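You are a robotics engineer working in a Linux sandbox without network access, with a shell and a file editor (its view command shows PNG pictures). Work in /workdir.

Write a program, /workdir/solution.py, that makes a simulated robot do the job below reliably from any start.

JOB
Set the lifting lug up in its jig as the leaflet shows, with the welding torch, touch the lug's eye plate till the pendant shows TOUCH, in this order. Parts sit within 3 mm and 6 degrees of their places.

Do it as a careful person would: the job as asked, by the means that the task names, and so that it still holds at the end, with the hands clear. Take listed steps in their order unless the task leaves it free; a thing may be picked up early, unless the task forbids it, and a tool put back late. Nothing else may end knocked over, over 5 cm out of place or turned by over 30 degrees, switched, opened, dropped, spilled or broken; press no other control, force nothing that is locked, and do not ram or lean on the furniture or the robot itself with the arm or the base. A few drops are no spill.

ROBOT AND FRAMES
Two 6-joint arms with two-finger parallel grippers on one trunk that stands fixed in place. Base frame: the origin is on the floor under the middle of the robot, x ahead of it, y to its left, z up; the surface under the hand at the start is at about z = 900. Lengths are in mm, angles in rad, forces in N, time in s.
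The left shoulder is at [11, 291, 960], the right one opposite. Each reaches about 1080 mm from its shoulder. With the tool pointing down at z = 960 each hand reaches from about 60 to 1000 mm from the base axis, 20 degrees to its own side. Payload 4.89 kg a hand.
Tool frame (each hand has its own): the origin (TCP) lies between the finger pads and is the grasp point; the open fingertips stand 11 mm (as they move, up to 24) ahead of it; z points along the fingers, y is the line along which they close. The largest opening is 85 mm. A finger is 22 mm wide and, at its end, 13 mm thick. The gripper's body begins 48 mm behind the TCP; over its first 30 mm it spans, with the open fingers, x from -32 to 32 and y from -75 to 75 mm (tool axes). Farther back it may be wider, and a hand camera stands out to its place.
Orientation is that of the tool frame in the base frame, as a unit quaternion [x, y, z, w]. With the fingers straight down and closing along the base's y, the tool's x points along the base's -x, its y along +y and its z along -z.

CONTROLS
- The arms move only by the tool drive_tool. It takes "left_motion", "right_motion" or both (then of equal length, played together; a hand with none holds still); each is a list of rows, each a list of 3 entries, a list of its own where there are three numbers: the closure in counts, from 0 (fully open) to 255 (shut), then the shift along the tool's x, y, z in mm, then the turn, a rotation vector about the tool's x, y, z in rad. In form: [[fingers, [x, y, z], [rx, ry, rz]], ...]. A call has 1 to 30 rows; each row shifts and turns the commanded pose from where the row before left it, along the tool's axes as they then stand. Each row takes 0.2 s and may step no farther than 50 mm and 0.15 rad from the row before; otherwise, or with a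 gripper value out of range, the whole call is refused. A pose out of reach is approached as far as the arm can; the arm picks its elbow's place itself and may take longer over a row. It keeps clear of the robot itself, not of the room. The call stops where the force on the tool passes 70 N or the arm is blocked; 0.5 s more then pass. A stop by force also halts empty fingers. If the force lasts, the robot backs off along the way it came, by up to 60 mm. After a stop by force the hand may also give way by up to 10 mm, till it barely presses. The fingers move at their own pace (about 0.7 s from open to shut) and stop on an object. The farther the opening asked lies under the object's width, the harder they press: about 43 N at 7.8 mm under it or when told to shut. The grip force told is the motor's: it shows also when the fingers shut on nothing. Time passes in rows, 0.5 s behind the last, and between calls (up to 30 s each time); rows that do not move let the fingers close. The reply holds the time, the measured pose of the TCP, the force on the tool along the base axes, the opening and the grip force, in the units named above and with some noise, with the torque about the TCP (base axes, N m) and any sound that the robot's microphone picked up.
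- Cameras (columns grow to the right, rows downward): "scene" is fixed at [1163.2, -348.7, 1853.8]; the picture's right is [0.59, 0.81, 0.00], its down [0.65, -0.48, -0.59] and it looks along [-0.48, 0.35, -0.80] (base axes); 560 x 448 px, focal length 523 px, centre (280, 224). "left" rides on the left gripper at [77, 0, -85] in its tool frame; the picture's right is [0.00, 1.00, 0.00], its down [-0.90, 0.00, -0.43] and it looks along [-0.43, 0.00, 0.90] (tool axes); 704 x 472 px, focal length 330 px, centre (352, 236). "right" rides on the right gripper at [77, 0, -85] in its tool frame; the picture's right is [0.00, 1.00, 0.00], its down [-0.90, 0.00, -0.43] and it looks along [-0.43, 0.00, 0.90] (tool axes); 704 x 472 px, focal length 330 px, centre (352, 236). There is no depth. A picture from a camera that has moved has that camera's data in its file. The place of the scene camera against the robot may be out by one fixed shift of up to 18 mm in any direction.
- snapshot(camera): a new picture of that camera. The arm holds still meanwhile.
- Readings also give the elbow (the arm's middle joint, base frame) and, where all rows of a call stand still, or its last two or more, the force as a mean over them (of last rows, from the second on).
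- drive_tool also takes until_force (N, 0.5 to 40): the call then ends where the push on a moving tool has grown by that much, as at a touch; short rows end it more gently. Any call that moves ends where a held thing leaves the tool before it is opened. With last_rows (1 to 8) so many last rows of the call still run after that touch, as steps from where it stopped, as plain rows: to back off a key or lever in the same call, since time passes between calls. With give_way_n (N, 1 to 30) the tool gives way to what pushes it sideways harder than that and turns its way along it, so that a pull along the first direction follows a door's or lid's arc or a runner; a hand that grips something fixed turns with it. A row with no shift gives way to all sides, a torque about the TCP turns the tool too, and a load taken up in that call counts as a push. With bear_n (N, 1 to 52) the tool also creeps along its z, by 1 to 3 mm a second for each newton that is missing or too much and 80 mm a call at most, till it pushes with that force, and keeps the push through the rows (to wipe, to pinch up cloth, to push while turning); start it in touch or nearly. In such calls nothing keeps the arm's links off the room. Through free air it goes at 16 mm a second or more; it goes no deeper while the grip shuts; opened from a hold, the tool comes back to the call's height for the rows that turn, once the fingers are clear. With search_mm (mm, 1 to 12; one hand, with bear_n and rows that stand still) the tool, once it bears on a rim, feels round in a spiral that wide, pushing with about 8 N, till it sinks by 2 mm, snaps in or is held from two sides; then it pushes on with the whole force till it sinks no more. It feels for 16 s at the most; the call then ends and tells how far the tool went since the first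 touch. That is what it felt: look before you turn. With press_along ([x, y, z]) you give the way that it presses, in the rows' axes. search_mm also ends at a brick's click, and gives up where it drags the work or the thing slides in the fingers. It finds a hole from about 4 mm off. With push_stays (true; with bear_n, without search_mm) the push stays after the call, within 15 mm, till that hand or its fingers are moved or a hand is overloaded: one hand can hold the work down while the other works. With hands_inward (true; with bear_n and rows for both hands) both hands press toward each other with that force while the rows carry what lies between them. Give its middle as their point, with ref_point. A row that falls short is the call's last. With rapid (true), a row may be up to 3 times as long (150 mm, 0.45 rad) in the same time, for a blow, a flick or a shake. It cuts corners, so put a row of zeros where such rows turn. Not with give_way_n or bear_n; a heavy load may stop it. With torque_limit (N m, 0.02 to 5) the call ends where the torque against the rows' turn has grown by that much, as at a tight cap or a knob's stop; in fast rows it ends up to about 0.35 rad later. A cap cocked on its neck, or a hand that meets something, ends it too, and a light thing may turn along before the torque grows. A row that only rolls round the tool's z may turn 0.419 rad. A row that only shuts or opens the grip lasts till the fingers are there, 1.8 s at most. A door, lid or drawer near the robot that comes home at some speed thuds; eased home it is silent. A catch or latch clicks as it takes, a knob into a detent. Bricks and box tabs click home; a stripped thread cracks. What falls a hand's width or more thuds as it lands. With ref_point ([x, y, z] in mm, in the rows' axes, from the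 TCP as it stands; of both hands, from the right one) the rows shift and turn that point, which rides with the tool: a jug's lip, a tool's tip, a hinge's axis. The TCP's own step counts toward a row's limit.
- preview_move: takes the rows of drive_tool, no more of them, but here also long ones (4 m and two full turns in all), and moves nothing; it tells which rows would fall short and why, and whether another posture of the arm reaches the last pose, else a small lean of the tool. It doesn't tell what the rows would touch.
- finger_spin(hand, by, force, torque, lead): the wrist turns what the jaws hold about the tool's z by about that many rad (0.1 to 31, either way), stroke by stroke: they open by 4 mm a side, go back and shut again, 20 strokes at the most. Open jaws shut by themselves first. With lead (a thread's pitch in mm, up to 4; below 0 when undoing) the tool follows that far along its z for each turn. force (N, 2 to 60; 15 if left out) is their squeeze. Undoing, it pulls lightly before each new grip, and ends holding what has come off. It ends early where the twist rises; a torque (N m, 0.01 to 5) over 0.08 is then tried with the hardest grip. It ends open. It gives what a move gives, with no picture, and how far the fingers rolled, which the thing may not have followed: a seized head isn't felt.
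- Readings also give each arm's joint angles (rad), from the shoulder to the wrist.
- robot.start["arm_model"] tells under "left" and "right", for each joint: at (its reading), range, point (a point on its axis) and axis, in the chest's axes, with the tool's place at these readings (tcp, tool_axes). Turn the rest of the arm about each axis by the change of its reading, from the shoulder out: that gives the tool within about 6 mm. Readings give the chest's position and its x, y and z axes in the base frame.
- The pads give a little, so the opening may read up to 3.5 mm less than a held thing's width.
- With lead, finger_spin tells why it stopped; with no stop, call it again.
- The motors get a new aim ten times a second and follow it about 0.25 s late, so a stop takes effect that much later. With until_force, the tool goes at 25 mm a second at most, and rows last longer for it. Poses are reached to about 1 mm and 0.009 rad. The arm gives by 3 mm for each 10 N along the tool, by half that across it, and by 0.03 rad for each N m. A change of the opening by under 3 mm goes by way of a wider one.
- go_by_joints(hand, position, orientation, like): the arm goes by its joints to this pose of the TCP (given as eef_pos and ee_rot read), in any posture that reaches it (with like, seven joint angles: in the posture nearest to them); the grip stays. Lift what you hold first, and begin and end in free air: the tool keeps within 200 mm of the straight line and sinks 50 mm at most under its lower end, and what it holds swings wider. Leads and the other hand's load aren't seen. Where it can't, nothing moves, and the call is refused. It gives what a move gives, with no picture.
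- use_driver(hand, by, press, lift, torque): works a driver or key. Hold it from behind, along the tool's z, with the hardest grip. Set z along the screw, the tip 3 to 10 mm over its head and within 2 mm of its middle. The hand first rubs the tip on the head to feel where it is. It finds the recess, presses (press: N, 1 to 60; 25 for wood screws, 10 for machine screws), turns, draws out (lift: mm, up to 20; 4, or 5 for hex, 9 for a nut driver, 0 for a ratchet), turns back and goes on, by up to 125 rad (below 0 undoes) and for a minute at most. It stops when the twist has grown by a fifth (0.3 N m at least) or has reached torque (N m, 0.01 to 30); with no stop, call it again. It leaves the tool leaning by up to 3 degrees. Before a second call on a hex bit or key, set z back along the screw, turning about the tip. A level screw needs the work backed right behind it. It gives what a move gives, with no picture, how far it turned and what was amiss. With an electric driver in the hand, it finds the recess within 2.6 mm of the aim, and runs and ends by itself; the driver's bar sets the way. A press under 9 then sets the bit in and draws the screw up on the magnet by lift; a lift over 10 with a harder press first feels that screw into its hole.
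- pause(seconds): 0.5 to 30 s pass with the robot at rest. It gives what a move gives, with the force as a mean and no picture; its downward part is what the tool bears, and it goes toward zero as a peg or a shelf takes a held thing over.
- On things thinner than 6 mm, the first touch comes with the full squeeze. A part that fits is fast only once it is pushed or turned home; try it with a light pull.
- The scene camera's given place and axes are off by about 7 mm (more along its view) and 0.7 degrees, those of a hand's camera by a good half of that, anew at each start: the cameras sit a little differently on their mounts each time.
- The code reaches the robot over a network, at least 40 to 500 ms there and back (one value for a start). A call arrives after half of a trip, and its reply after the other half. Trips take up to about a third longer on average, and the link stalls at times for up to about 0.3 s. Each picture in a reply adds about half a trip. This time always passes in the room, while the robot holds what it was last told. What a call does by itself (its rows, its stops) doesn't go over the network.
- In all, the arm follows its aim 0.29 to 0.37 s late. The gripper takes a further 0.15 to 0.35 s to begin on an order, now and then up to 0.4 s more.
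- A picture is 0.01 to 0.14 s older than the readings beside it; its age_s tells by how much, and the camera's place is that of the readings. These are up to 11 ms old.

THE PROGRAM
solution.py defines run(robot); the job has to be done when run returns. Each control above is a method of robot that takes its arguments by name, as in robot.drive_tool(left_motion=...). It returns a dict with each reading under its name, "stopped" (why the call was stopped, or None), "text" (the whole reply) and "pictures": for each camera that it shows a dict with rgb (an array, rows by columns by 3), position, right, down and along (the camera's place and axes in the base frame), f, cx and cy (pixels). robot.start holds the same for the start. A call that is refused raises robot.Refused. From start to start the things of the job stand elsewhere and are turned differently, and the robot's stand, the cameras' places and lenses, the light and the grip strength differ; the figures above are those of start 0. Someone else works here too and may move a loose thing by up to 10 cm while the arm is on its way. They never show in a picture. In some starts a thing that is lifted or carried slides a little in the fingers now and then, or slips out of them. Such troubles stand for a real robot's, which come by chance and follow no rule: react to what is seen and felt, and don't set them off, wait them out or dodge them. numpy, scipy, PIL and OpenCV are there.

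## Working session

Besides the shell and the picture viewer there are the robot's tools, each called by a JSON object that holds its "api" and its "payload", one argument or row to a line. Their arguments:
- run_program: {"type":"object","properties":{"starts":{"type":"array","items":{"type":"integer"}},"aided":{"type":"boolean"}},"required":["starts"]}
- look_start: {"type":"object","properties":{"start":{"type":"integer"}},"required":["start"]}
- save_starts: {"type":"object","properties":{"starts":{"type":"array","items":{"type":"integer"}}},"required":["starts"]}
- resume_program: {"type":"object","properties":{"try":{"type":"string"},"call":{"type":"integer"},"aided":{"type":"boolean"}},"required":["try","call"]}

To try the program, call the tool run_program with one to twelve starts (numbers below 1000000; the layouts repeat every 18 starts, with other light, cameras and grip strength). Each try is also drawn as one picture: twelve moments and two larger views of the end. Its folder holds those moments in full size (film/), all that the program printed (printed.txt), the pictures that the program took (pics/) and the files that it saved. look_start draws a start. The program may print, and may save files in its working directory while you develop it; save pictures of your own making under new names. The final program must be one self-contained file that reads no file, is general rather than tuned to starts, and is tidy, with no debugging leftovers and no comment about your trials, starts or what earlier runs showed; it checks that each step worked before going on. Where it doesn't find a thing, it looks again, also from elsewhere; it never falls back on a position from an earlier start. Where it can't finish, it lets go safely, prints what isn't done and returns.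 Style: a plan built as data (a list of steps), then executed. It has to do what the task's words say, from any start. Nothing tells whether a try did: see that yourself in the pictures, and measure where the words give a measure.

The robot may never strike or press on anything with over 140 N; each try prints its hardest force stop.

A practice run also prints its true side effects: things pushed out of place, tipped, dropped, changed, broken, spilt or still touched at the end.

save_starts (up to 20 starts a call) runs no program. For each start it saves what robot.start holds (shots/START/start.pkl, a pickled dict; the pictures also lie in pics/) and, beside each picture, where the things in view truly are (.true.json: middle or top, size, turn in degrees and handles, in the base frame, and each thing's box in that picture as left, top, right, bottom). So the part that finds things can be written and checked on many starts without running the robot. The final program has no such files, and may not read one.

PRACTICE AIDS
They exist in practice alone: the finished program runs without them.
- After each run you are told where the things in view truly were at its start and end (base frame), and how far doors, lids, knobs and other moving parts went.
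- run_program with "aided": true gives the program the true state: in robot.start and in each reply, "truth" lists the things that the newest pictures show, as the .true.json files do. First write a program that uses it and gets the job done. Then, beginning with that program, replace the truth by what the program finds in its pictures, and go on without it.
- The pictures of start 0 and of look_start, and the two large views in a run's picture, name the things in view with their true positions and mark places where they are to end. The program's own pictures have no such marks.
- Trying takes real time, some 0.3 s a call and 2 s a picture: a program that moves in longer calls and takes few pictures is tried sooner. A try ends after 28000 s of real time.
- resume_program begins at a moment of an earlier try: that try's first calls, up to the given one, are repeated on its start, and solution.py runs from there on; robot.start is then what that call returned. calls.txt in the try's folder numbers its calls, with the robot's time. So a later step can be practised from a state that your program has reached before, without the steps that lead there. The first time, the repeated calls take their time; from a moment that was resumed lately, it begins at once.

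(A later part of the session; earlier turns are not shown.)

```bash
cd /workdir; cat dev/p5_steps.py
```

```text
# ---------------------------------------------------------------- steps: setting up the lug

HOVER = 85
PARKED = pointing((330, 560, 1350), 0)
# Gaps between the pin's head and the eye plate: with its tip clear of the plate, and held by the post.
PIN_CLEAR, PIN_HELD = 83, 21


def survey(cell):
    """Calibrates the right camera and finds what stands on the bench."""
    for hand in (cell.left, cell.right):
        hand.go(shifted(hand.pose, UP * max(0, 1330 - hand.pose[2, 3])))
    cell.left.go(PARKED)
    views = []
    for outlook in OUTLOOKS:
        views.append(cell.overview(*outlook))
        if len(views) < 3:
            continue
        cell.grid = calibrate(cell.right.sightings)
        for view, (name, kind) in itertools.product(views if len(views) == 3 else views[-1:], KINDS.items()):
            if name not in cell.poses:
                found = find(kind, [view, *(v for v in views if v is not view)], cell.level)
                cell.poses.update({name: T for T, score in found[:1] if score > kind.good})
        missing = [name for name in KINDS if name not in cell.poses and name != "steel angle"]
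        if not missing:
            break
    else:
        raise Failed("not found: " + ", ".join(missing))
    for name, nth in (("eye plate", 0), ("inner gusset", 0), ("outer gusset", 1), ("pin", 0)):
        cell.poses[name] = cell.poses["board"] @ PARTS[name].rests[nth]
    cell.check_lug()


def room_to_take(cell, name, g, lies):
    T = lies @ g.pose
    return min(cell.room(back(T, d), w, name) for d, w in ((0, g.opening), (0, g.width), (30, g.opening)))


def choose_grasp(cell, name):
    """The grasp that leaves the most room both where the part lies and where it goes."""
    part, best = PARTS[name], (-4, None)
    for g in sorted(part.grasps, key=lambda g: g.cost):
        if 2 - g.cost <= best[0]:
            break
        room = min(2, room_to_take(cell, name, g, cell.poses[name]))
        if room - g.cost > best[0]:
            merit = min(room, choose_seat(cell, name, g.pose, g.width)[0]) - g.cost
            best = max(best, (merit, g), key=lambda b: b[0])
    if best[1] is None:
        raise Failed(f"there is no room to take the {name}")
    return best[1]


def choose_seat(cell, name, tool, width):
    """The way round in which a part goes in best with the tool so placed on it, and the room for that."""
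    seats = [cell.lug @ seat for seat in PARTS[name].seats]
    return max(((min(cell.room(shifted(S @ tool, UP * d), width + 8, name) for d in (0, 25)), S) for S in seats),
               key=lambda s: s[0])


def pick(cell, name, g):
    """Shuts on a thing that has been located, unless it was moved meanwhile."""
    hand, T = cell.right, cell.poses[name] @ g.pose
    centred = g.pose if name != "pad" else pointing(g.pose[:3, 3] * [1, 0, 1], heading(-g.pose[:3, 0]))
    hand.closure = hand.counts(g.opening)
    hand.travel(back(T, 60))
    if not cell.still_there(name, [hand.look()]):
        raise Failed(f"the {name} is no longer where it was")
    hand.settle(back(T, 32), 1.2)
    if hand.move(back(T, 3), step=5, until_force=5):
        hand.go(back(hand.pose, 60))
        raise Failed(f"something is in the way at the {name}")
    hand.settle(T)
    error = untwist(inv(hand.pose) @ T) * IN_FINGERS
    hand.grip(Load(SHAPES[name], twist(error) @ inv(centred), g.width))
    del cell.poses[name]


def lift(hand):
    hand.go(shifted(hand.pose, 20 * UP), step=5)
    hand.go(shifted(hand.pose, 40 * UP), step=20)


def bring(cell, place):
    """Carries the held part to the tool pose that place() gives, and measures how it sits in the fingers."""
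    hand, shape = cell.right, cell.right.load.shape
    slack = {PAD: (3, 2, 3, 5, 6, 1), PIN: (3, 0.5, 3, 0, 5, 0.5)}.get(shape, (3, 0.5, 3, 0.5, 3, 0.5))
    for _ in range(3):
        hand.travel(place())
        view = hand.look()
        T, score = fit(shape, hand.held, [view], slack, reaches=FAR)
        if shape in (PAD, PIN) and score > 0.6:
            hand.note_hold(T)
        if cell.still_there("jig", [view], [(shape, hand.held)]):
            return
        cell.check_lug()
    raise Failed("the jig does not stay where it is")


def insert(cell, seat, part):
    """Lowers the held part into its seat; tells whether it went home."""
    hand, depth = cell.right, part.depth
    above = lambda height, aside=0: hand.holding(seat @ pose(aside, 0, height))
    height = lambda: hand.held[2, 3] - seat[2, 3]
    hand.settle(above(HOVER, part.berth), 2.0)
    if hand.move(above(depth + 17, part.berth), step=5, until_force=4):
        return False
    for aside in (0, -1.2, 1.2, -2.2):
        hand.settle(above(depth + 16, aside), 0.9)
        if not hand.move(above(depth + 3, aside), step=3, until_force=4):
            break
    else:
        return False
    hand.settle(above(depth + 3), 0.7)
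    down = -UP @ hand.pose[:3, :3]
    hand.drive([np.r_[down, 0, 0, 0]] * int(depth + 6), until_force=4)
    for radius in (0, 3, 6):
        if radius and height() > depth - 4:
            hand.rest(bear_n=8, search_mm=radius, press_along=down.tolist())
        if 1.5 < height() < depth - 2:
            hand.press(-UP, 8)
    return height() < 2.5


def release(cell, name, opening):
    """Leaves the held part in the jig and looks whether it sits there."""
    hand = cell.right
    cell.poses[name] = hand.held
    hand.open(opening)
    hand.go(back(hand.pose, 40), step=8)
    hand.go(shifted(hand.pose, UP * 40))
    hand.closure = 0
    cell.check_lug(name)


def set_part(cell, name):
    """Takes a part and stands it in its seat."""
    hand, part = cell.right, PARTS[name]
    if not hand.load:
        cell.locate_part(name)
        pick(cell, name, choose_grasp(cell, name))
        lift(hand)
    seat = lambda: choose_seat(cell, name, inv(hand.load.pose), hand.width)[1]
    bring(cell, lambda: hand.holding(seat() @ pose(part.berth, 0, HOVER)))
    if not insert(cell, seat(), part):
        hand.go(shifted(hand.pose, UP * 60), step=10)
        raise Failed(f"the {name} did not go in")
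    release(cell, name, hand.width + 10)


def pin_at(cell, gap, roll=0):
    """The pin's pose with its head this far from the eye plate."""
    return cell.lug @ PARTS["pin"].seats[0] @ pose(-gap, roll=roll)


def pin_gap(cell, T):
    return -(inv(pin_at(cell, 0)) @ T)[0, 3]


def pin_stroke(cell, tool, start):
    """The smallest gap to which the pin can be pushed from this one, with the tool so placed on it."""
    gaps = np.linspace(start, 0, int(start / 2) + 2)
    return min(itertools.takewhile(lambda gap: cell.room(pin_at(cell, gap) @ tool, 36, "pin") > 0.5, gaps),
               default=np.inf)


def choose_pin_grasp(cell, start):
    """The simplest grasp and roll that bring the pin home, or else so far that the post holds it."""
    begun, options = start < PIN_CLEAR, []
    for g, roll in sorted(itertools.product(PIN_GRASPS, PIN_ROLLS), key=lambda o: o[0].cost + abs(o[1]) / 40):
        tool = pose(roll=roll) @ g.pose
        if not cell.right.reaches(shifted(pin_at(cell, start) @ tool, HOVER * UP)):
            continue
        end = pin_stroke(cell, tool, start)
        lies = pin_at(cell, start, roll) if begun else cell.poses["pin"]
        if end < min(PIN_HELD, start - 1) and room_to_take(cell, "pin", g, lies) > 0.5:
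            options.append((g, roll, lies))
            if end == 0:
                return options[-1]
    if not options:
        raise Failed("there is no room to push the pin in")
    return options[0]


def pin_approach(cell):
    """The tool pose from which the held pin comes most freely before the eye plate."""
    hand = cell.right
    start = hand.holding(pin_at(cell, PIN_CLEAR))
    spots = [hand.holding(pin_at(cell, PIN_CLEAR) @ pose(*by)) for by in ((0, 0, 45), (0, 60, 25), (0, -60, 25))]
    furniture = [(SHAPES[name], cell.poses[name]) for name in FURNITURE if name in cell.poses]
    room = lambda T: min(hand.gap(P, furniture, enough=20) for P in (T, between(T, start, 0.5), shifted(T, 50 * UP)))
    return max(filter(hand.reaches, spots), key=room, default=spots[0])


def push_pin(cell, end):
    """Pushes the held pin along the bore up to this gap, giving way to what it meets."""
    hand, along = cell.right, pin_at(cell, 0)[:3, 0]
    ahead = lambda: pin_gap(cell, hand.held) - end
    for _ in range(5):
        if ahead() > 5 and hand.move(shifted(hand.pose, along * ahead()), step=3, until_force=4) and ahead() > 5:
            hand.press(along, 5, 6)
    for _ in range(3):
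        if 0.3 < ahead() < 5:
            hand.move(shifted(hand.pose, along * ahead()), step=1, until_force=4)


def set_pin(cell):
    """Pushes the pin home, with a new grip on the way where the hand has too little room beside the jig."""
    hand = cell.right
    begun = "pin" in cell.poses and apart(cell.poses["pin"], pin_at(cell, 0))[0] < 35
    if not hand.load:
        if not begun:
            cell.locate_part("pin")
        g, roll, cell.poses["pin"] = choose_pin_grasp(cell, pin_gap(cell, cell.poses["pin"]) if begun else PIN_CLEAR)
        pick(cell, "pin", g)
        hand.note_hold(hand.held @ pose(roll=-roll))
        if not begun:
            lift(hand)
    if not begun:
        bring(cell, lambda: pin_approach(cell))
        hand.go(hand.holding(pin_at(cell, PIN_CLEAR)), step=8)
        hand.settle(hand.holding(pin_at(cell, PIN_CLEAR - 1)), 0.5)
    push_pin(cell, min(pin_stroke(cell, inv(hand.load.pose), pin_gap(cell, hand.held) - 2), PIN_HELD))
    if pin_gap(cell, hand.held) > PIN_HELD + 2:
        hand.go(shifted(hand.pose, pin_at(cell, PIN_CLEAR)[:3, 3] - hand.held[:3, 3]), step=4)
        hand.go(pin_approach(cell), step=10)
        raise Failed("the pin did not go in")
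    release(cell, "pin", 38)
```

```bash
cd /workdir; cat dev/p6_torch.py; cat dev/p7_plan.py; cat dev/dbg.py
```

```text
# ---------------------------------------------------------------- steps: the torch

# The handle lies beyond both arms' reach in places, so the right hand lifts the torch by its neck and gives
# the handle to the left. The lift follows the pull of the cable: it is given in the frame of the torch where
# it lies, as places of the neck's bend with a roll, and the tail keeps pointing at CABLE.
BEND = np.array([-163.0, 9.5, 0.0])
CABLE = np.array([195.0, -55.0, -27.0])
LIFT = [((-194, 56, 43), 0), ((-224, 120, 113), 0), ((-250, 206, 173), 5), ((-256, 329, 193), 10)]
NECK_GRASP = Grasp(back(pointing(BEND, -35, 30), finger_reach(17) - 11), 17.5, 40, 0)
HANDLE_GRASPS = [Grasp(back(pointing((20, 0, 0), 0, lean), 5), 36, 85, 0) for lean in (-15, -10, -5, 0, 10, 20)]
GENTLY = dict(step=12, turn=3)


def lifted(home):
    """The torch's poses on its way from where it lies to where it is handed over."""
    way = []
    for point, roll in LIFT:
        tail = unit(CABLE - point)
        way.append(home @ pose(*point, heading(tail), -np.degrees(np.arcsin(tail[2])), -roll) @ pose(*-BEND))
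    return way


def measure_torch(hand, views):
    """Finds how the torch sits in this hand."""
    guesses = hunt(TORCH, hand.held, views, hand.pose @ pose(z=10), (4, 1.5, 4, 7, 8, 3))
    T, score = best_fit(TORCH, [hand.held, *guesses], views, (15, 15, 15, 10, 6, 6), hand.cell.things())
    if score < 0.5:
        raise Failed("the torch was not seen in the hand")
    hand.note_hold(T)


def wait_for_torch(cell, way):
    """Brings the left hand to a place over the hand-over that is out of the right arm's way."""
    left, handle = cell.left, way[-1][:3, 3]
    spots = [pointing(handle + (x, y, z), heading(way[-1][:3, 0]), lean)
             for z, y, x, lean in itertools.product((230, 190), (70, 110, 150), (50, 0, -50), (0, 15, 30))]
    for W in spots:
        if (left.reaches(W) and left.leeway(W) > 20 and left.route(W)
                and min(left.gap_to_other(W, T @ NECK_GRASP.pose) for T in way) > 30):
            left.closure = 0
            left.travel(W)
            left.look()
            calibrate(left.sightings, cell.grid)
            return
    raise Failed("there is no place for the left hand to wait")


def take_torch(cell):
    """Lifts the torch by its neck and passes its handle to the left hand."""
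    right, left = cell.right, cell.left
    if not right.load:
        cell.locate("pendant")
        cell.locate("torch")
        if cell.torch_home is None:
            cell.torch_home = cell.poses["torch"]
        way = lifted(cell.torch_home)
        wait_for_torch(cell, way)
        pick(cell, "torch", NECK_GRASP)
        right.go(*(T @ NECK_GRASP.pose for T in way), **GENTLY)
    views = [left.look(), right.look()]
    measure_torch(right, views)
    for g in HANDLE_GRASPS:
        over = lambda: back(right.held @ g.pose, 50)
        if left.reaches(right.held @ g.pose) and left.reaches(over()):
            break
    else:
        raise Failed("the left hand does not reach the handle")
    left.go(over(), step=25)
    measure_torch(right, [*views, left.look()])
    if left.move(right.held @ g.pose, step=5, turn=2, until_force=6):
        left.go(over())
        raise Failed("something is in the way at the handle")
    cell.handover = right.held
    left.grip(Load(TORCH, inv(left.pose) @ right.held, g.width))
    right.open(60)
    right.go(back(right.pose, 70), step=20)
    measure_torch(left, [right.look(), left.look()])


def choose_touch(cell, poses):
    """The torch's pose with the wire on the eye plate, close to one of these poses; and the plate's normal there."""
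    left, eye, best = cell.left, cell.poses["eye plate"], (-0.4, None, None)
    lug = [(SHAPES[name], cell.poses[name]) for name in ("jig", *PARTS) if name in cell.poses]
    spokes = prism(circle(1.0, n=9, end=180), 1, 0)
    spots = [(22 * s, s) for s in spokes] + [(18 * s + 3 * n, n) for s in spokes for n in prism([(0, 0)], 1, -1, 1)]
    for P, (point, normal) in itertools.product(poses, spots):
        T = shifted(P, put(eye, point + 48 * UP) - put(P, WIRE_TIP))
        normal, tool = eye[:3, :3] @ normal, left.holding(T)
        if (T[:3, :3] @ (WIRE_TIP - BEND)) @ normal < 0 and left.reaches(shifted(tool, 15 * (normal + UP))):
            cost = apart(poses[0], T)[1] / 100 + apart(P, shifted(T, 15 * normal))[0] / 300
            room = clearance([(TORCH, shifted(T, by)) for by in (0, 15 * normal, 15 * normal + 20 * UP)], lug, 5) / 5
            if room - cost > best[0]:
                room = min(room, left.gap(tool, cell.things(), enough=22) / 22)
                best = max(best, (room - cost if room > 0 else -1, T, normal), key=lambda b: b[0])
    if best[1] is None:
        raise Failed("there is no room to bring the torch to the eye plate")
    return best[1:]


def shows_touch(cell, view):
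    """Looks for the word on the pendant's display, seen straight on at four pixels to a mm."""
    x, y = np.meshgrid(np.arange(-42, 42, 0.25), np.arange(20, -20, -0.25))
    display = sample(view.soft[..., 1], view.project(put(cell.poses["pendant"], np.dstack([x, y, 67 + 0 * x]))))
    word = cv2.putText(np.zeros((90, 320), np.uint8), "TOUCH", (10, 70), cv2.FONT_HERSHEY_SIMPLEX, 2.4, 1, 7)
    left, top, width, height = cv2.boundingRect(word)
    word = cv2.resize(-np.float32(word[top:top + height, left:left + width]), (193, 38), interpolation=cv2.INTER_AREA)
    word = cv2.GaussianBlur(word, (0, 0), 2)
    return max(cv2.matchTemplate(display, w, cv2.TM_CCOEFF_NORMED).max() for w in (word, word[::-1, ::-1])) > 0.62


def stand_aside(cell):
    cell.right.closure = 0
    cell.right.travel(watching(cell.lug[:3, 3] - [0, 230, 0], 400, 60, 15))


def hover_torch(cell, T):
    """Brings the torch to this pose and measures where it really is, since the cable turns it in the fingers."""
    left = cell.left
    stand_aside(cell)
    tool = left.holding(T)
    left.go(placed(tool, np.r_[tool[:2, 3], max(tool[2, 3], left.pose[2, 3])]), tool, **GENTLY)
    views = cell.inspect(NOZZLE, left.held, distance=200)
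    measure_torch(left, views)
    if not cell.still_there("jig", views, [(TORCH, left.held)]):
        left.go(left.holding(left.held @ pose(pitch=8)), **GENTLY)
        cell.check_lug()
        raise Failed("the jig is no longer where it was")


def aim_torch(cell):
    """Brings the wire before the eye plate; gives the point to touch and the plate's normal there."""
    top = put(cell.poses["eye plate"], 85 * UP)
    level = [pose(*top, heading(cell.handover[:3, 0]) + yaw, roll=-roll) @ pose(*-WIRE_TIP)
             for yaw, roll in itertools.product((-3, -11, 5), (20, 12, 28, 36))]
    T, normal = choose_touch(cell, level)
    hover_torch(cell, shifted(T, 15 * normal) @ pose(pitch=8))
    for _ in range(2):
        hover_torch(cell, shifted(T, 15 * normal))
        T, normal = choose_touch(cell, [cell.left.held])
        if apart(cell.left.held, shifted(T, 15 * normal))[0] < 12:
            break
    return put(T, WIRE_TIP), normal


def touch_eye_plate(cell):
    """Sets the wire on the eye plate till the pendant shows TOUCH."""
    right, left = cell.right, cell.left
    point, normal = aim_torch(cell)
    cell.inspect(DISPLAY, cell.poses["pendant"], ["pendant"], 200, 1)
    over = lambda height: shifted(left.pose, point + height * normal - put(left.held, WIRE_TIP))
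    left.go(over(15), step=4)
    left.settle(over(7))
    for depth in (1, 2.5, 4, 6):
        left.move(over(-depth), step=1, until_force=3)
        left.rest(5)
        if touched := shows_touch(cell, right.look()):
            left.rest(10)
            break
    left.go(over(15), step=4)
    left.go(left.holding(left.held @ pose(pitch=8)), **GENTLY)
    if not touched:
        raise Failed("the pendant did not show TOUCH")


def hand_torch_back(cell):
    right, left = cell.right, cell.left
    stand_aside(cell)
    left.go(left.holding(cell.handover), **GENTLY)
    right.closure = right.counts(60)
    measure_torch(left, [*cell.inspect(NOZZLE, left.held, distance=220), left.look()])
    T = left.held @ NECK_GRASP.pose
    right.travel(back(T, 70))
    right.settle(back(T, 35), 1.2)
    if right.move(T, step=4, until_force=5):
        right.go(back(T, 70))
        raise Failed("something is in the way at the neck")
    right.grip(Load(TORCH, inv(right.pose) @ left.held, NECK_GRASP.width))
    left.open(85)
    left.go(back(left.pose, 55), step=15)


def put_torch_back(cell):
    """Gives the neck back to the right hand, which lays the torch down where it lay."""
    right, left, home = cell.right, cell.left, cell.torch_home
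    way = lifted(home)
    if left.load:
        hand_torch_back(cell)
        wait_for_torch(cell, way)
    if right.load:
        right.go(*(T @ NECK_GRASP.pose for T in [*way[::-1], shifted(home, 15 * UP)]), **GENTLY)
        right.move(home @ NECK_GRASP.pose, step=2, until_force=8)
        right.open(NECK_GRASP.opening)
        right.go(back(right.pose, 60), step=15)
        cell.poses["torch"] = home
    left.travel(PARKED)
    right.closure = 0
    cell.locate("torch")
    distance, angle = apart(cell.poses["torch"], home)
    if distance > 30 or angle > 15:
        raise Failed("the torch does not lie where it lay")


def finish(cell):
    cell.check_lug()
    cell.right.travel(pointing((400, -250, 1250), 0))


# ---------------------------------------------------------------- the plan

# A step is done once its goal is reached: for a part, as long as it is seen to sit in its place.
Step = namedtuple("Step", "goal what action arguments")
PLAN = [
    Step("survey", "find the things on the bench", survey, ()),
    Step("pad", "set the pad on the dowels", set_part, ("pad",)),
    Step("eye plate", "stand the eye plate in the long slot", set_part, ("eye plate",)),
    Step("inner gusset", "stand a gusset between the eye plate and the post", set_part, ("inner gusset",)),
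    Step("outer gusset", "stand a gusset on the other side", set_part, ("outer gusset",)),
    Step("pin", "push the pin through the eye plate and the post", set_pin, ()),
    Step("torch", "take the torch", take_torch, ()),
    Step("touch", "touch the eye plate till the pendant shows TOUCH", touch_eye_plate, ()),
    Step("torch back", "put the torch back", put_torch_back, ()),
    Step("clear", "look the lug over and take the hands clear", finish, ()),
]
TRIES = 4


def run(robot):
    cell, tries = Cell(robot), Counter()
    while left_to_do := [step for step in PLAN if step.goal not in (*cell.seated, *cell.reached)]:
        step = left_to_do[0]
        tries[step.goal] += 1
        if tries[step.goal] > TRIES:
            print("not done:", "; ".join(step.what for step in left_to_do))
            return
        try:
            step.action(cell, *step.arguments)
            cell.reached |= {step.goal} - set(PARTS)
        except (Failed, robot.Refused) as trouble:
            print(f"trouble ({step.what}): {trouble}")
    print("done")


# ======== debug wrapper (dev only)
import pickle, time, builtins, traceback
np.set_printoptions(precision=1, suppress=True, linewidth=200)
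_log = open('log.txt', 'w'); _C = {}
def LOG(*a):
    builtins.print(*a, file=_log, flush=True)
def print(*a):
    LOG('##', *a)
    if not str(a[0]).startswith('done'): builtins.print(*a)
_N = {id(v): k for k, v in globals().copy().items() if isinstance(v, Shape)}
def _d(T): v = untwist(T); return np.r_[v[:3], np.degrees(v[3:])]
def _w(T): return f"{T[:3,3]} y{heading(T[:3,0]):.1f} t{np.degrees(np.arccos(np.clip(abs(T[2,2]),0,1))):.1f}"
_fit, _find, _look, _call = fit, find, Hand.look, Cell.call
_quiet = [0]
def fit(shape, T, views, *a, **k):
    R, s = _fit(shape, T, views, *a, **k)
    if not _quiet[0]: _C['s'] = s
    if not _quiet[0]: LOG(f"  fit {_N.get(id(shape))} v{[v.n for v in views]} {s:.2f} d{_d(inv(T)@R)} -> {_w(R)}")
    return R, s
def find(kind, views, *a, **k):
    _quiet[0] += 1; t = time.time(); r = _find(kind, views, *a, **k); _quiet[0] -= 1
    LOG(f"  find {_N.get(id(kind.shape))} v{[v.n for v in views]} {[round(float(s),2) for _,s in r]} {_w(r[0][0]) if r else ''} {time.time()-t:.1f}s"); return r
def _lookw(self):
    v = _look(self); c = self.cell; v.n = _C['pic'] = _C.get('pic', 0) + 1; r = _C['reply']
    tr = r.get('truth') or []
    pickle.dump(dict(picture=r['pictures'][self.side], side=self.side, mount=self.mount.copy(), truth=tr, hands=[(h.width, h.pose) for h in (c.right, c.left)],
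                     poses=dict(c.poses), load=[h.load and (_N[id(h.load.shape)], h.load.pose) for h in (c.right, c.left)], level=c.level), open(f'v{v.n:03d}.pkl', 'wb'))
    for t in tr:
        if t['name'] in ('lug jig', 'slotted pad', 'eye plate', 'locating pin', 'parts board', 'welding torch', 'torch nozzle', 'leaflet', 'control pendant'):
            s = (t['centre'], t['yaw'], t['tilt'])
            if _C.get(t['name'], s) != s: LOG('   TRUE', t['name'], *s)
            _C[t['name']] = s
    g = sorted((t['centre'], t['yaw'], t['tilt']) for t in tr if t['name'] == 'gusset')
    new = [x for x in g if x not in _C.setdefault('g', [])]; _C['g'] += new
    if new: LOG('   TRUE gusset', new)
    LOG(f" look {v.n} {self.side} call {_C['n']}"); return v
Hand.look = _lookw
def _callw(self, control, **a):
    r = _call(self, control, **a); _C['n'] = _C.get('n', 0) + 1; _C['reply'] = r
    if control != 'snapshot':
        h = self.left if 'left_motion' in a else self.right
        o = {k: v for k, v in a.items() if 'motion' not in k and k != 'press_along'}
        if o or r['stopped'] or r.get('sound'):
            LOG(f" c{_C['n']} t{r.get('time')} {h.side[0]} {_w(h.pose)} F{h.force} w{h.width} {o} {(r['stopped'] or '')[:110]} {r.get('sound') or ''}")
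    return r
Cell.call = _callw
def _wrap(owner, name, show):
    f = getattr(owner, name) if owner else globals()[name]
    def g(*a, **k):
        t = time.time(); r = f(*a, **k); s = show(r, *a)
        if s: LOG(f"  {name}: {s}" + (f" ({time.time()-t:.0f}s)" if time.time() - t > 8 else ''))
        return r
    setattr(owner, name, g) if owner else globals().__setitem__(name, g)
_wrap(Hand, 'settle', lambda r, h, T, *a: f"{_d(inv(T)@h.pose)}" if apart(T, h.pose)[0] > 1.0 else '')
_wrap(Hand, 'shut', lambda r, h: f"w{h.width} F{h.force}")
_wrap(None, 'choose_grasp', lambda r, c, n, *a: f"{n} {_d(r.pose@pose(pitch=180))} cost {r.cost:.2f}")
_wrap(None, 'choose_pin_grasp', lambda r, c, n, *a: f"{n:.1f} {_d(r[0].pose@pose(pitch=180))} roll {r[1]}")
_wrap(None, 'push_pin', lambda r, c, e: f"{r} end {e:.1f} gap {pin_gap(c, c.right.held):.1f}")
_wrap(None, 'choose_touch', lambda r, c, *a: f"{Rotation.from_matrix(r[0][:3,:3]).as_euler('ZYX',True)} tip {put(r[0],WIRE_TIP)} n {r[1]*100}")
_wrap(None, 'measure_torch', lambda r, h, *a: f"{h.side} tip {put(h.held,WIRE_TIP)} hold {_d(h.load.pose@pose(pitch=180))} F{h.force} M{np.array(h.reading('moment'))*10}")
_wrap(None, 'calibrate', lambda r, s, *a: f"{len(s)} mount {_d(twist(s[0][0].mount))} level {r[2,3]:.1f}")
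_best = best_fit
def best_fit(shape, guesses, views, *a, **k):
    _quiet[0] += 1; R, s = _best(shape, guesses, views, *a, **k); _quiet[0] -= 1
    if not _quiet[0] and (shape is TORCH or s > _C.get('s', 0)): LOG(f"  best {_N.get(id(shape))} v{[v.n for v in views]} {s:.2f} d{_d(inv(guesses[0])@R)} -> {_w(R)}")
    return R, s
_Cinit = Cell.__init__
def _init(self, robot):
    _Cinit(self, robot)
    if 'RESUME' in globals():
        s = pickle.loads(RESUME); _C['n'] = s.pop('n')
        for h, (m, cl, ld) in zip((self.right, self.left), s.pop('hands')):
            h.mount[:] = m; h.closure = cl; h.load = ld and Load(globals()[ld[0]], *ld[1:])
        self.right.sightings = [None] * 12; self.__dict__.update(s)
Cell.__init__ = _init
def _step(st):
    def f(c, *a):
        LOG(f"## {st.goal} call {_C.get('n')} t{c.readings['time']} cpu{time.process_time():.0f}")
        pickle.dump(dict(poses=c.poses, seated=c.seated, reached=c.reached, grid=c.grid, torch_home=c.torch_home, handover=c.handover, n=_C.get('n'),
            hands=[(h.mount, h.closure, h.load and (_N[id(h.load.shape)], *h.load[1:])) for h in (c.right, c.left)]), open(f"state{_C.get('n', 0):03d}.pkl", 'wb'))
        st.action(c, *a)
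    return st._replace(action=f)
PLAN[:] = map(_step, PLAN)
_wrap(None, 'insert', lambda r, c, s, *a: f"{r} {_d(inv(s)@c.right.pose@c.right.load.pose)}")
_run = run
def run(robot):
    t = time.time()
    try: _run(robot)
    except Exception: LOG(traceback.format_exc()); builtins.print(traceback.format_exc()[-600:])
    builtins.print('calls', _C.get('n'), 'pics', _C.get('pic'), 'real', round(time.time() - t), 'cpu', round(time.process_time()))
```

```bash
cd /workdir; cat dev/drops.py dev/x_drops.py dev/rv.py dev/mock.py dev/ed.py dev/resume.sh; ls runs
```

```text
# the dropped parts of run 029: list of dicts(run,name,lost,views,true)
exec(open('/workdir/dev/rv.py').read())
import re
TN={'eye plate':'eye plate','inner gusset':'gusset','outer gusset':'gusset','pin':'locating pin','pad':'slotted pad'}
def drops(runs='029'):
    out=[]
    for D in sorted(glob.glob(f'/workdir/runs/{runs}_start1???')):
        L=open(D+'/log.txt').read(); run=D.split('/')[-1]; known=[]
        for m in re.finditer(r'DROPPED ([a-z ]+) \[(.*?)\] (\d+)\n(.*?)(?=##|$)',L,re.S):
            name=m[1]; ns=[int(n) for n in re.findall(r'look (\d+)',m[4])]; vs=[rv(run,n) for n in ns]; lost=np.array(m[2].split(),float)
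            ts=[t for v in vs for t in v.d['truth'] if t['name']==TN[name]]
            if 'gusset' in name:
                other=[T[:3,3] for n,T in vs[0].poses.items() if 'gusset' in n]
                ts=[t for t in ts if all(norm(np.array(t['centre'])-k)>6 for k in known) and not (name=='inner gusset' and t['tilt']<3 and any(norm((t['centre']-o)[:2])<4 for o in other))] or ts
                if ts: known.append(np.array(ts[0]['centre']))
            out.append(dict(run=run,name=name,lost=lost,views=vs,true=ts[0] if ts else None))
    return out
import os, re
_start = int(re.search(r'start(\d+)', os.getcwd()).group(1)) if re.search(r'start(\d+)', os.getcwd()) else -1
LOG('cwd', os.getcwd(), _start)
def _drop(cell, name):
    hand = cell.right; rng = np.random.default_rng([_start, len(name), ord(name[0])])
    try:
        if name == 'pin':
            cell.locate_part('pin'); g, roll, cell.poses['pin'] = choose_pin_grasp(cell, PIN_CLEAR); pick(cell, 'pin', g); hand.note_hold(hand.held @ pose(roll=-roll)); lift(hand); T = pin_approach(cell)
        else:
            cell.locate_part(name); pick(cell, name, choose_grasp(cell, name)); lift(hand)
            T = hand.holding(choose_seat(cell, name, inv(hand.load.pose), hand.width)[1] @ pose(0, 0, HOVER))
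        poses = [hand.pose]
        for P in hand.route(T): poses += hand.line(poses[-1], P, 30, 7.5)[1:]
        steps = [untwist(inv(a) @ b) for a, b in zip(poses, poses[1:])] + [np.zeros(6)] * 5
        k = max(0, int(rng.uniform(-0.15, 1) * (len(steps) - 5)))
        rows = [[SHUT if i < k else hand.counts(hand.width + 12), v[:3].tolist(), v[3:].tolist()] for i, v in enumerate(steps[:k + 5])]
        for i in range(0, len(rows), 30): cell.call('drive_tool', right_motion=rows[i:i + 30])
        cell.lost_at = (poses[min(k + 2, len(poses) - 1)] @ hand.load.pose)[:3, 3]; hand.load = None
    except Dropped: LOG('REAL DROP')
    LOG('DROPPED', name, cell.lost_at, _C['pic'] + 1)
    hand.closure = 0; hand.go(shifted(hand.pose, 40 * UP))
    for yaw in (0, 90, -70):
        W = watching((*cell.lost_at[:2], 900), 290, yaw, 15)
        if hand.reaches(W) and hand.leeway(W) > 15 and hand.route(W): hand.travel(W); hand.look()
if _start >= 1000:
    PLAN[1:] = [_step(Step('d' + n, n, _drop, (n,))) for n in ('eye plate', 'inner gusset', 'outer gusset', 'pin')]
    PLAN.insert(1, _step(Step('pad', 'pad', set_part, ('pad',)) if _start % 3 else Step('dpad', 'pad', _drop, ('pad',))))
    TRIES = 2
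# offline helpers on a run's saved views
import sys,time,pickle,glob,json
exec(''.join(open(f).read() for f in sorted(glob.glob('/workdir/dev/p[1-7]_*.py'))))
np.set_printoptions(precision=2,suppress=True,linewidth=200)
def rv(run,n):
    d=pickle.load(open(sorted(glob.glob(f'/workdir/runs/{run}*/v{n:03d}.pkl'),key=len)[0],'rb'))
    v=View(d['picture'],d['mount'],[(gripper(round(w)),T) for w,T in d['hands']]); v.d=d; v.tool=d['hands'][0][1]; v.ltool=d['hands'][1][1]; v.poses=d['poses']; return v
def dd(T): v=untwist(T); return np.r_[v[:3],np.degrees(v[3:])]
def draw(v,items=(),k=2,crop=None,others=(),cols=((0,255,0),(255,0,255),(255,255,0),(0,255,255)),at=None):
    im=cv2.resize(v.rgb,None,fx=k,fy=k,interpolation=cv2.INTER_CUBIC); allp=[]
    for i,(sh,T) in enumerate(items):
        _,px,_,_=v.edges(sh,T,others); allp+=list(px)
        for p in px: cv2.circle(im,tuple(np.round(((p+.5)*k-.5)*16).astype(int)),12,cols[i%len(cols)],-1,cv2.LINE_AA,4)
    if crop:
        c=(np.array(at) if at is not None else np.mean(allp,0) if allp else v.centre)*k; x0,y0=np.clip(c-np.array(crop)/2,0,np.array(im.shape[1::-1])-crop).astype(int); im=im[y0:y0+crop[1],x0:x0+crop[0]]
    return im
def sheet(ims,cols=2,out='/tmp/o.png'):
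    h,w=max(i.shape[0] for i in ims),max(i.shape[1] for i in ims); S=np.zeros((h*((len(ims)+cols-1)//cols),w*cols,3),np.uint8)
    for k,i in enumerate(ims): S[k//cols*h:k//cols*h+i.shape[0],k%cols*w:k%cols*w+i.shape[1]]=i
    cv2.imwrite(out,S[:,:,::-1])
import sys,time,pickle,glob,json
exec(''.join(open(f).read() for f in sorted(glob.glob('/workdir/dev/p[1-7]_*.py'))))
np.set_printoptions(precision=1,suppress=True,linewidth=200)
OFF={0:(0,0),1:(150,100),2:(150,0),3:(100,100),4:(50,50),5:(150,50),6:(100,150),7:(50,0),8:(100,100),9:(100,100),12:(100,100),17:(100,100),10:(0,0),16:(0,0),11:(50,100),13:(0,150),14:(150,100),15:(0,100)}
def setpose(h,T,w=None):
    r=h.cell.readings; r[h.side+'_eef_pos']=T[:3,3]; r[h.side+'_ee_rot']=Rotation.from_matrix(T[:3,:3]).as_quat()
    if w is not None: r[h.side+'_width']=w
def mock(s):
    class R: start=pickle.load(open(f'/workdir/shots/{s}/start.pkl','rb'))
    c=Cell(R); seen={}
    for f in glob.glob(f'/workdir/shots/{s}/pics/*.true.json'):
        for t in json.load(open(f))['things']: seen[t['name']]=t
    ox,oy=OFF[s]; P=lambda n:pose(*seen[n]['centre'][:2],900,seen[n]['yaw'])
    c.poses={'jig':P('lug jig'),'board':P('parts board') if 'parts board' in seen else pose(435+ox,-250+oy,900,-90),'leaflet':pose(435+ox,355+oy,900,-90),'pendant':pose(621+ox,-375+oy,900,-88),
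      'steel angle':pose(632+ox,145+oy,900,-90),'torch':pose(850+ox,129+oy,917,73)}
    t=seen['slotted pad']; c.poses['pad']=pose(*t['centre'],t['yaw'])
    setpose(c.left,pointing((330,560,1350),0)); setpose(c.right,pointing((450,-150,1250),0))
    return c
def restored(run,call=None,view=None):
    """a cell from a saved state (the last one by default), hands as in a saved view"""
    D=glob.glob(f'/workdir/runs/{run}')[0]; f=sorted(glob.glob(D+'/state*.pkl'))[-1] if call is None else D+f'/state{call:03d}.pkl'
    s=pickle.load(open(f,'rb')); c=mock(0); s.pop('n')
    for h,(m,cl,ld) in zip((c.right,c.left),s.pop('hands')): h.mount[:]=m; h.closure=cl; h.load=ld and Load(globals()[ld[0]],*ld[1:])
    c.__dict__.update(s)
    d=pickle.load(open(sorted(glob.glob(D+'/v*.pkl'))[-1] if view is None else D+f'/v{view:03d}.pkl','rb'))
    for h,(w,T) in zip((c.right,c.left),d['hands']): setpose(h,T,w)
    return c
def sub(p,*pairs):
    p='/workdir/dev/'+p; s=open(p).read()
    for a,b in pairs:
        assert s.count(a)==1,(p,a,s.count(a))
        s=s.replace(a,b)
    open(p,'w').write(s)
def cut(p,start,end,new):
    """replaces from the text start up to (not including) the text end; end None = to the file's end"""
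    p='/workdir/dev/'+p; s=open(p).read(); assert s.count(start)==1,(start,s.count(start))
    i=s.index(start); j=len(s) if end is None else s.index(end,i+len(start))
    open(p,'w').write(s[:i]+new+s[j:])
#!/bin/bash
# resume.sh RUN CALL [extra.py]: builds a debug solution that starts from the state saved at that call
cd /workdir; f=$(ls runs/$1*/state$(printf %03d $2).pkl)
python3 -c "print('RESUME =', repr(open('$f','rb').read()))" > /tmp/res.py; [ -n "$3" ] && cat $3 >> /tmp/res.py
dev/build.sh /tmp/res.py
002_start2
003_start2
004_start2
005_start3
006_start0
007_start3
008_start3
009_start3
010_start3
011_start3
012_start3
013_start3
014_start3
015_start3
016_start1
017_start3
018_start3
019_start3
020_start18
020_start19
020_start20
020_start24
020_start25
020_start27
020_start28
020_start29
020_start30
020_start31
020_start32
020_start34
021_start3
022_start3
023_start3
024_start3
024_start40
024_start41
025_start3
025_start38
025_start42
025_start43
026_start3
026_start42
026_start43
027_start3
028_start3
029_start1008
029_start1009
029_start1010
029_start1012
029_start1013
029_start1017
029_start1018
029_start1020
029_start1021
029_start50
029_start60
029_start61
```

View /tmp/o.png

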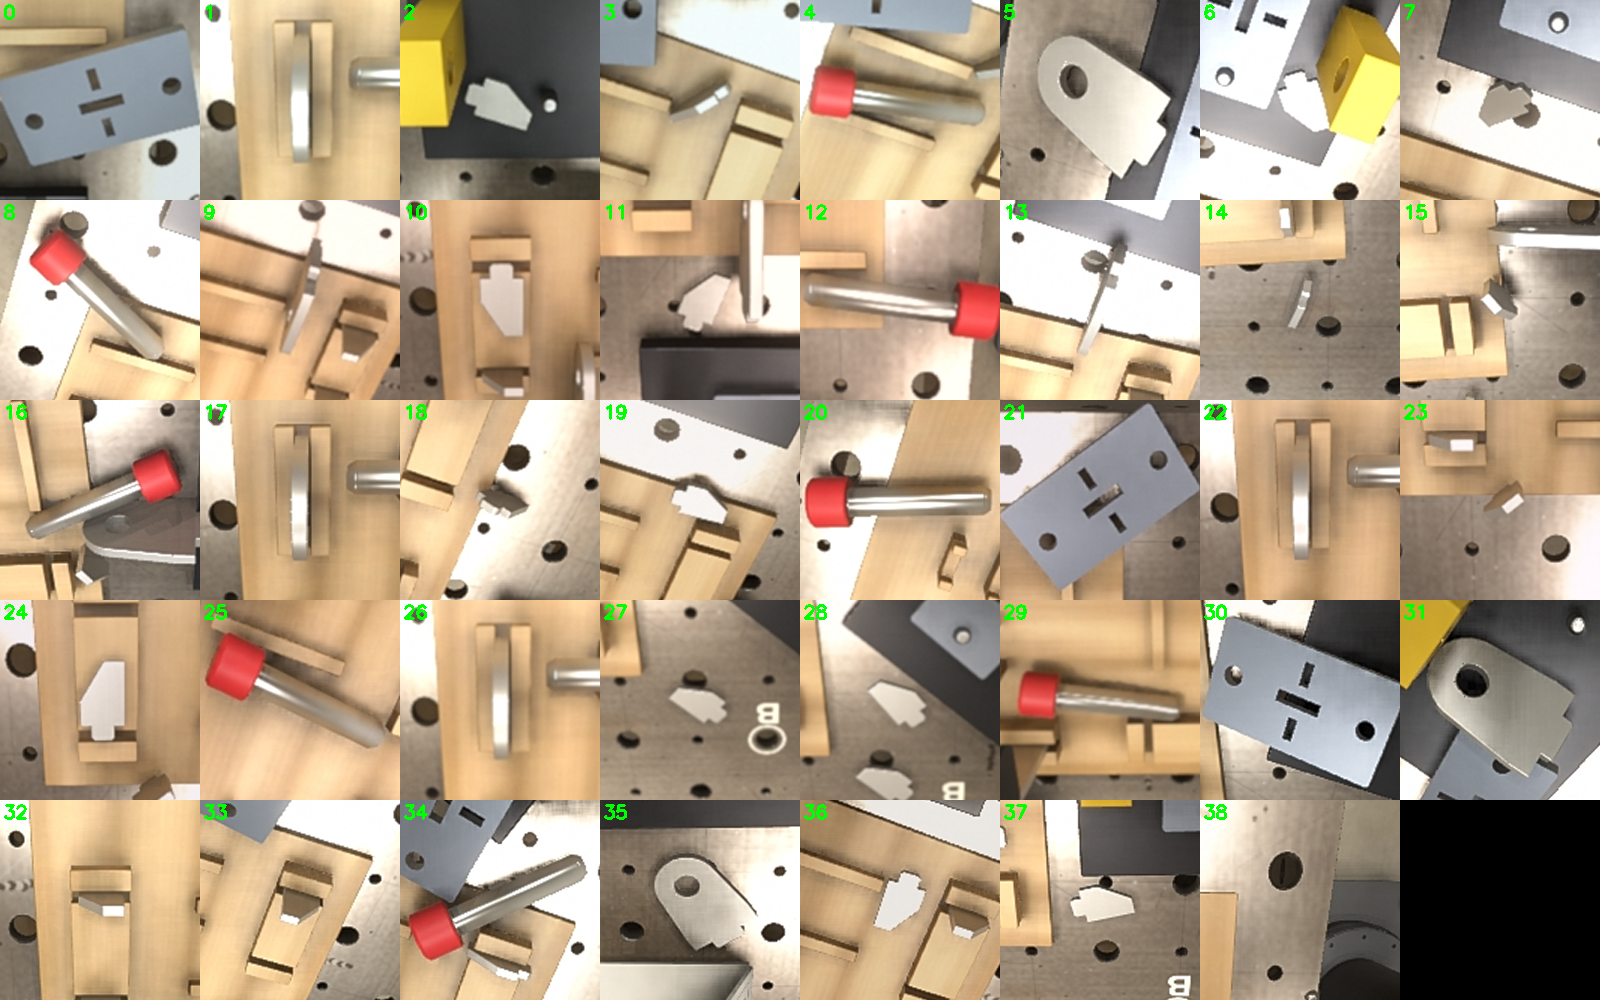

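View /workdir/start0/pics/000_scene.png

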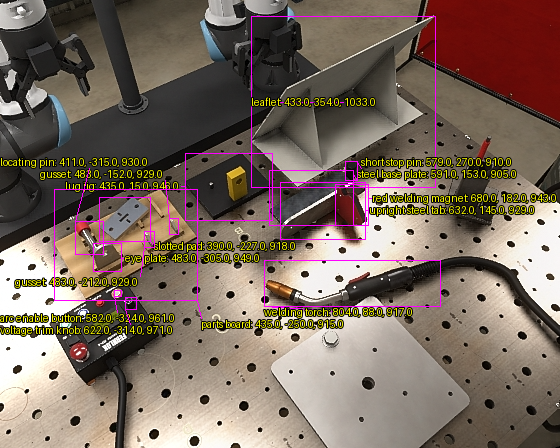

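```bash
cd /workdir; for r in 025_start42 025_start43 026_start42 026_start43 026_start3 027_start3 029_start60 029_start50 029_start61; do echo "== $r"; grep -n -B4 -A2 "slipped" runs/$r/log.txt | cut -c1-220 | head -24; done
```

```text
== 025_start42
== 025_start43
80- look 20 right call 89
81-  fit GUSSET v[20] 0.72 d[ 0.1 -0.  -0.  -0.   0.  -0.1] -> [ 533.  -212.   918.3] y-0.2 t0.3
82- c93 t243.0 r [ 543.  -211.9  953.3] y-179.9 t0.3 F[-0.2  0.2  0.8] w19.5 {'until_force': 5}  
83-  shut: w4.8 F[-0.4  0.   0. ]
84:## trouble (stand a gusset between the eye plate and the post): the thing slipped out of the fingers
85-## inner gusset call 98 t251.7 cpu71
86- c99 t253.6 r [ 541.7 -212.   969.5] y179.5 t0.5 F[-0.2 -0.2  0.1] w0.2 {} stopped in row 1 (right hand): the held thing left the tool; the commanded pose is now the measured one 
== 026_start42
51- look 14 right call 54
52-  fit EYE v[14] 0.77 d[-0.2 -0.2  0.  -0.   0.   0.3] -> [ 583.1 -154.5  916.8] y-89.9 t0.1
53- c58 t165.9 r [ 583.5 -155.1  988.4] y89.7 t0.3 F[-0.8 -1.  -0.4] w25.1 {'until_force': 5}  
54-  shut: w6.6 F[-0.7 -0.4 -0.4]
55:## trouble (stand the eye plate in the long slot): the thing slipped out of the fingers
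56-## eye plate call 65 t183.6 cpu74
57-   TRUE eye plate [633.0, 180.0, 912.0] 79.0 102
== 026_start43
49- look 14 right call 53
50-  fit EYE v[14] 0.68 d[-0.1 -0.1 -0.   0.   0.   0.1] -> [ 532.5 -305.2  918.2] y-89.8 t0.1
51- c57 t161.0 r [ 534.4 -303.9  990.7] y90.2 t0.4 F[-0.6  0.8 -0.3] w25.5 {'until_force': 5}  
52-  shut: w6.5 F[0.5 0.6 1. ]
53:## trouble (stand the eye plate in the long slot): the thing slipped out of the fingers
54-## eye plate call 65 t174.9 cpu81
55-   TRUE eye plate [602.0, -267.0, 907.0] -62.0 96
== 026_start3
== 027_start3
== 029_start60
107-  fit GUSSET v[26] 0.62 d[ 0.3 -0.1  0.   0.   0.   0.6] -> [583.5  -2.3 917.6] y0.5 t0.3
108- c117 t308.6 r [592.7  -1.9 952.5] y180.0 t0.4 F[0.7 0.  0.6] w20.4 {'until_force': 5}  
109-  shut: w4.6 F[-0.1  0.9 -0.2]
110- c122 t317.0 r [ 592.7   -1.7 1004.3] y180.0 t0.4 F[ 0.3  0.1 -0.7] w0.0 {} stopped in row 4 (right hand): the held thing left the tool; the commanded pose is now the measured one 
111:## trouble (stand a gusset on the other side): the thing slipped out of the fingers
112-## outer gusset call 123 t319.0 cpu88
113-   TRUE gusset [([539.0, -32.0, 910.0], -25.0, 90)]
== 029_start50
== 029_start61
```

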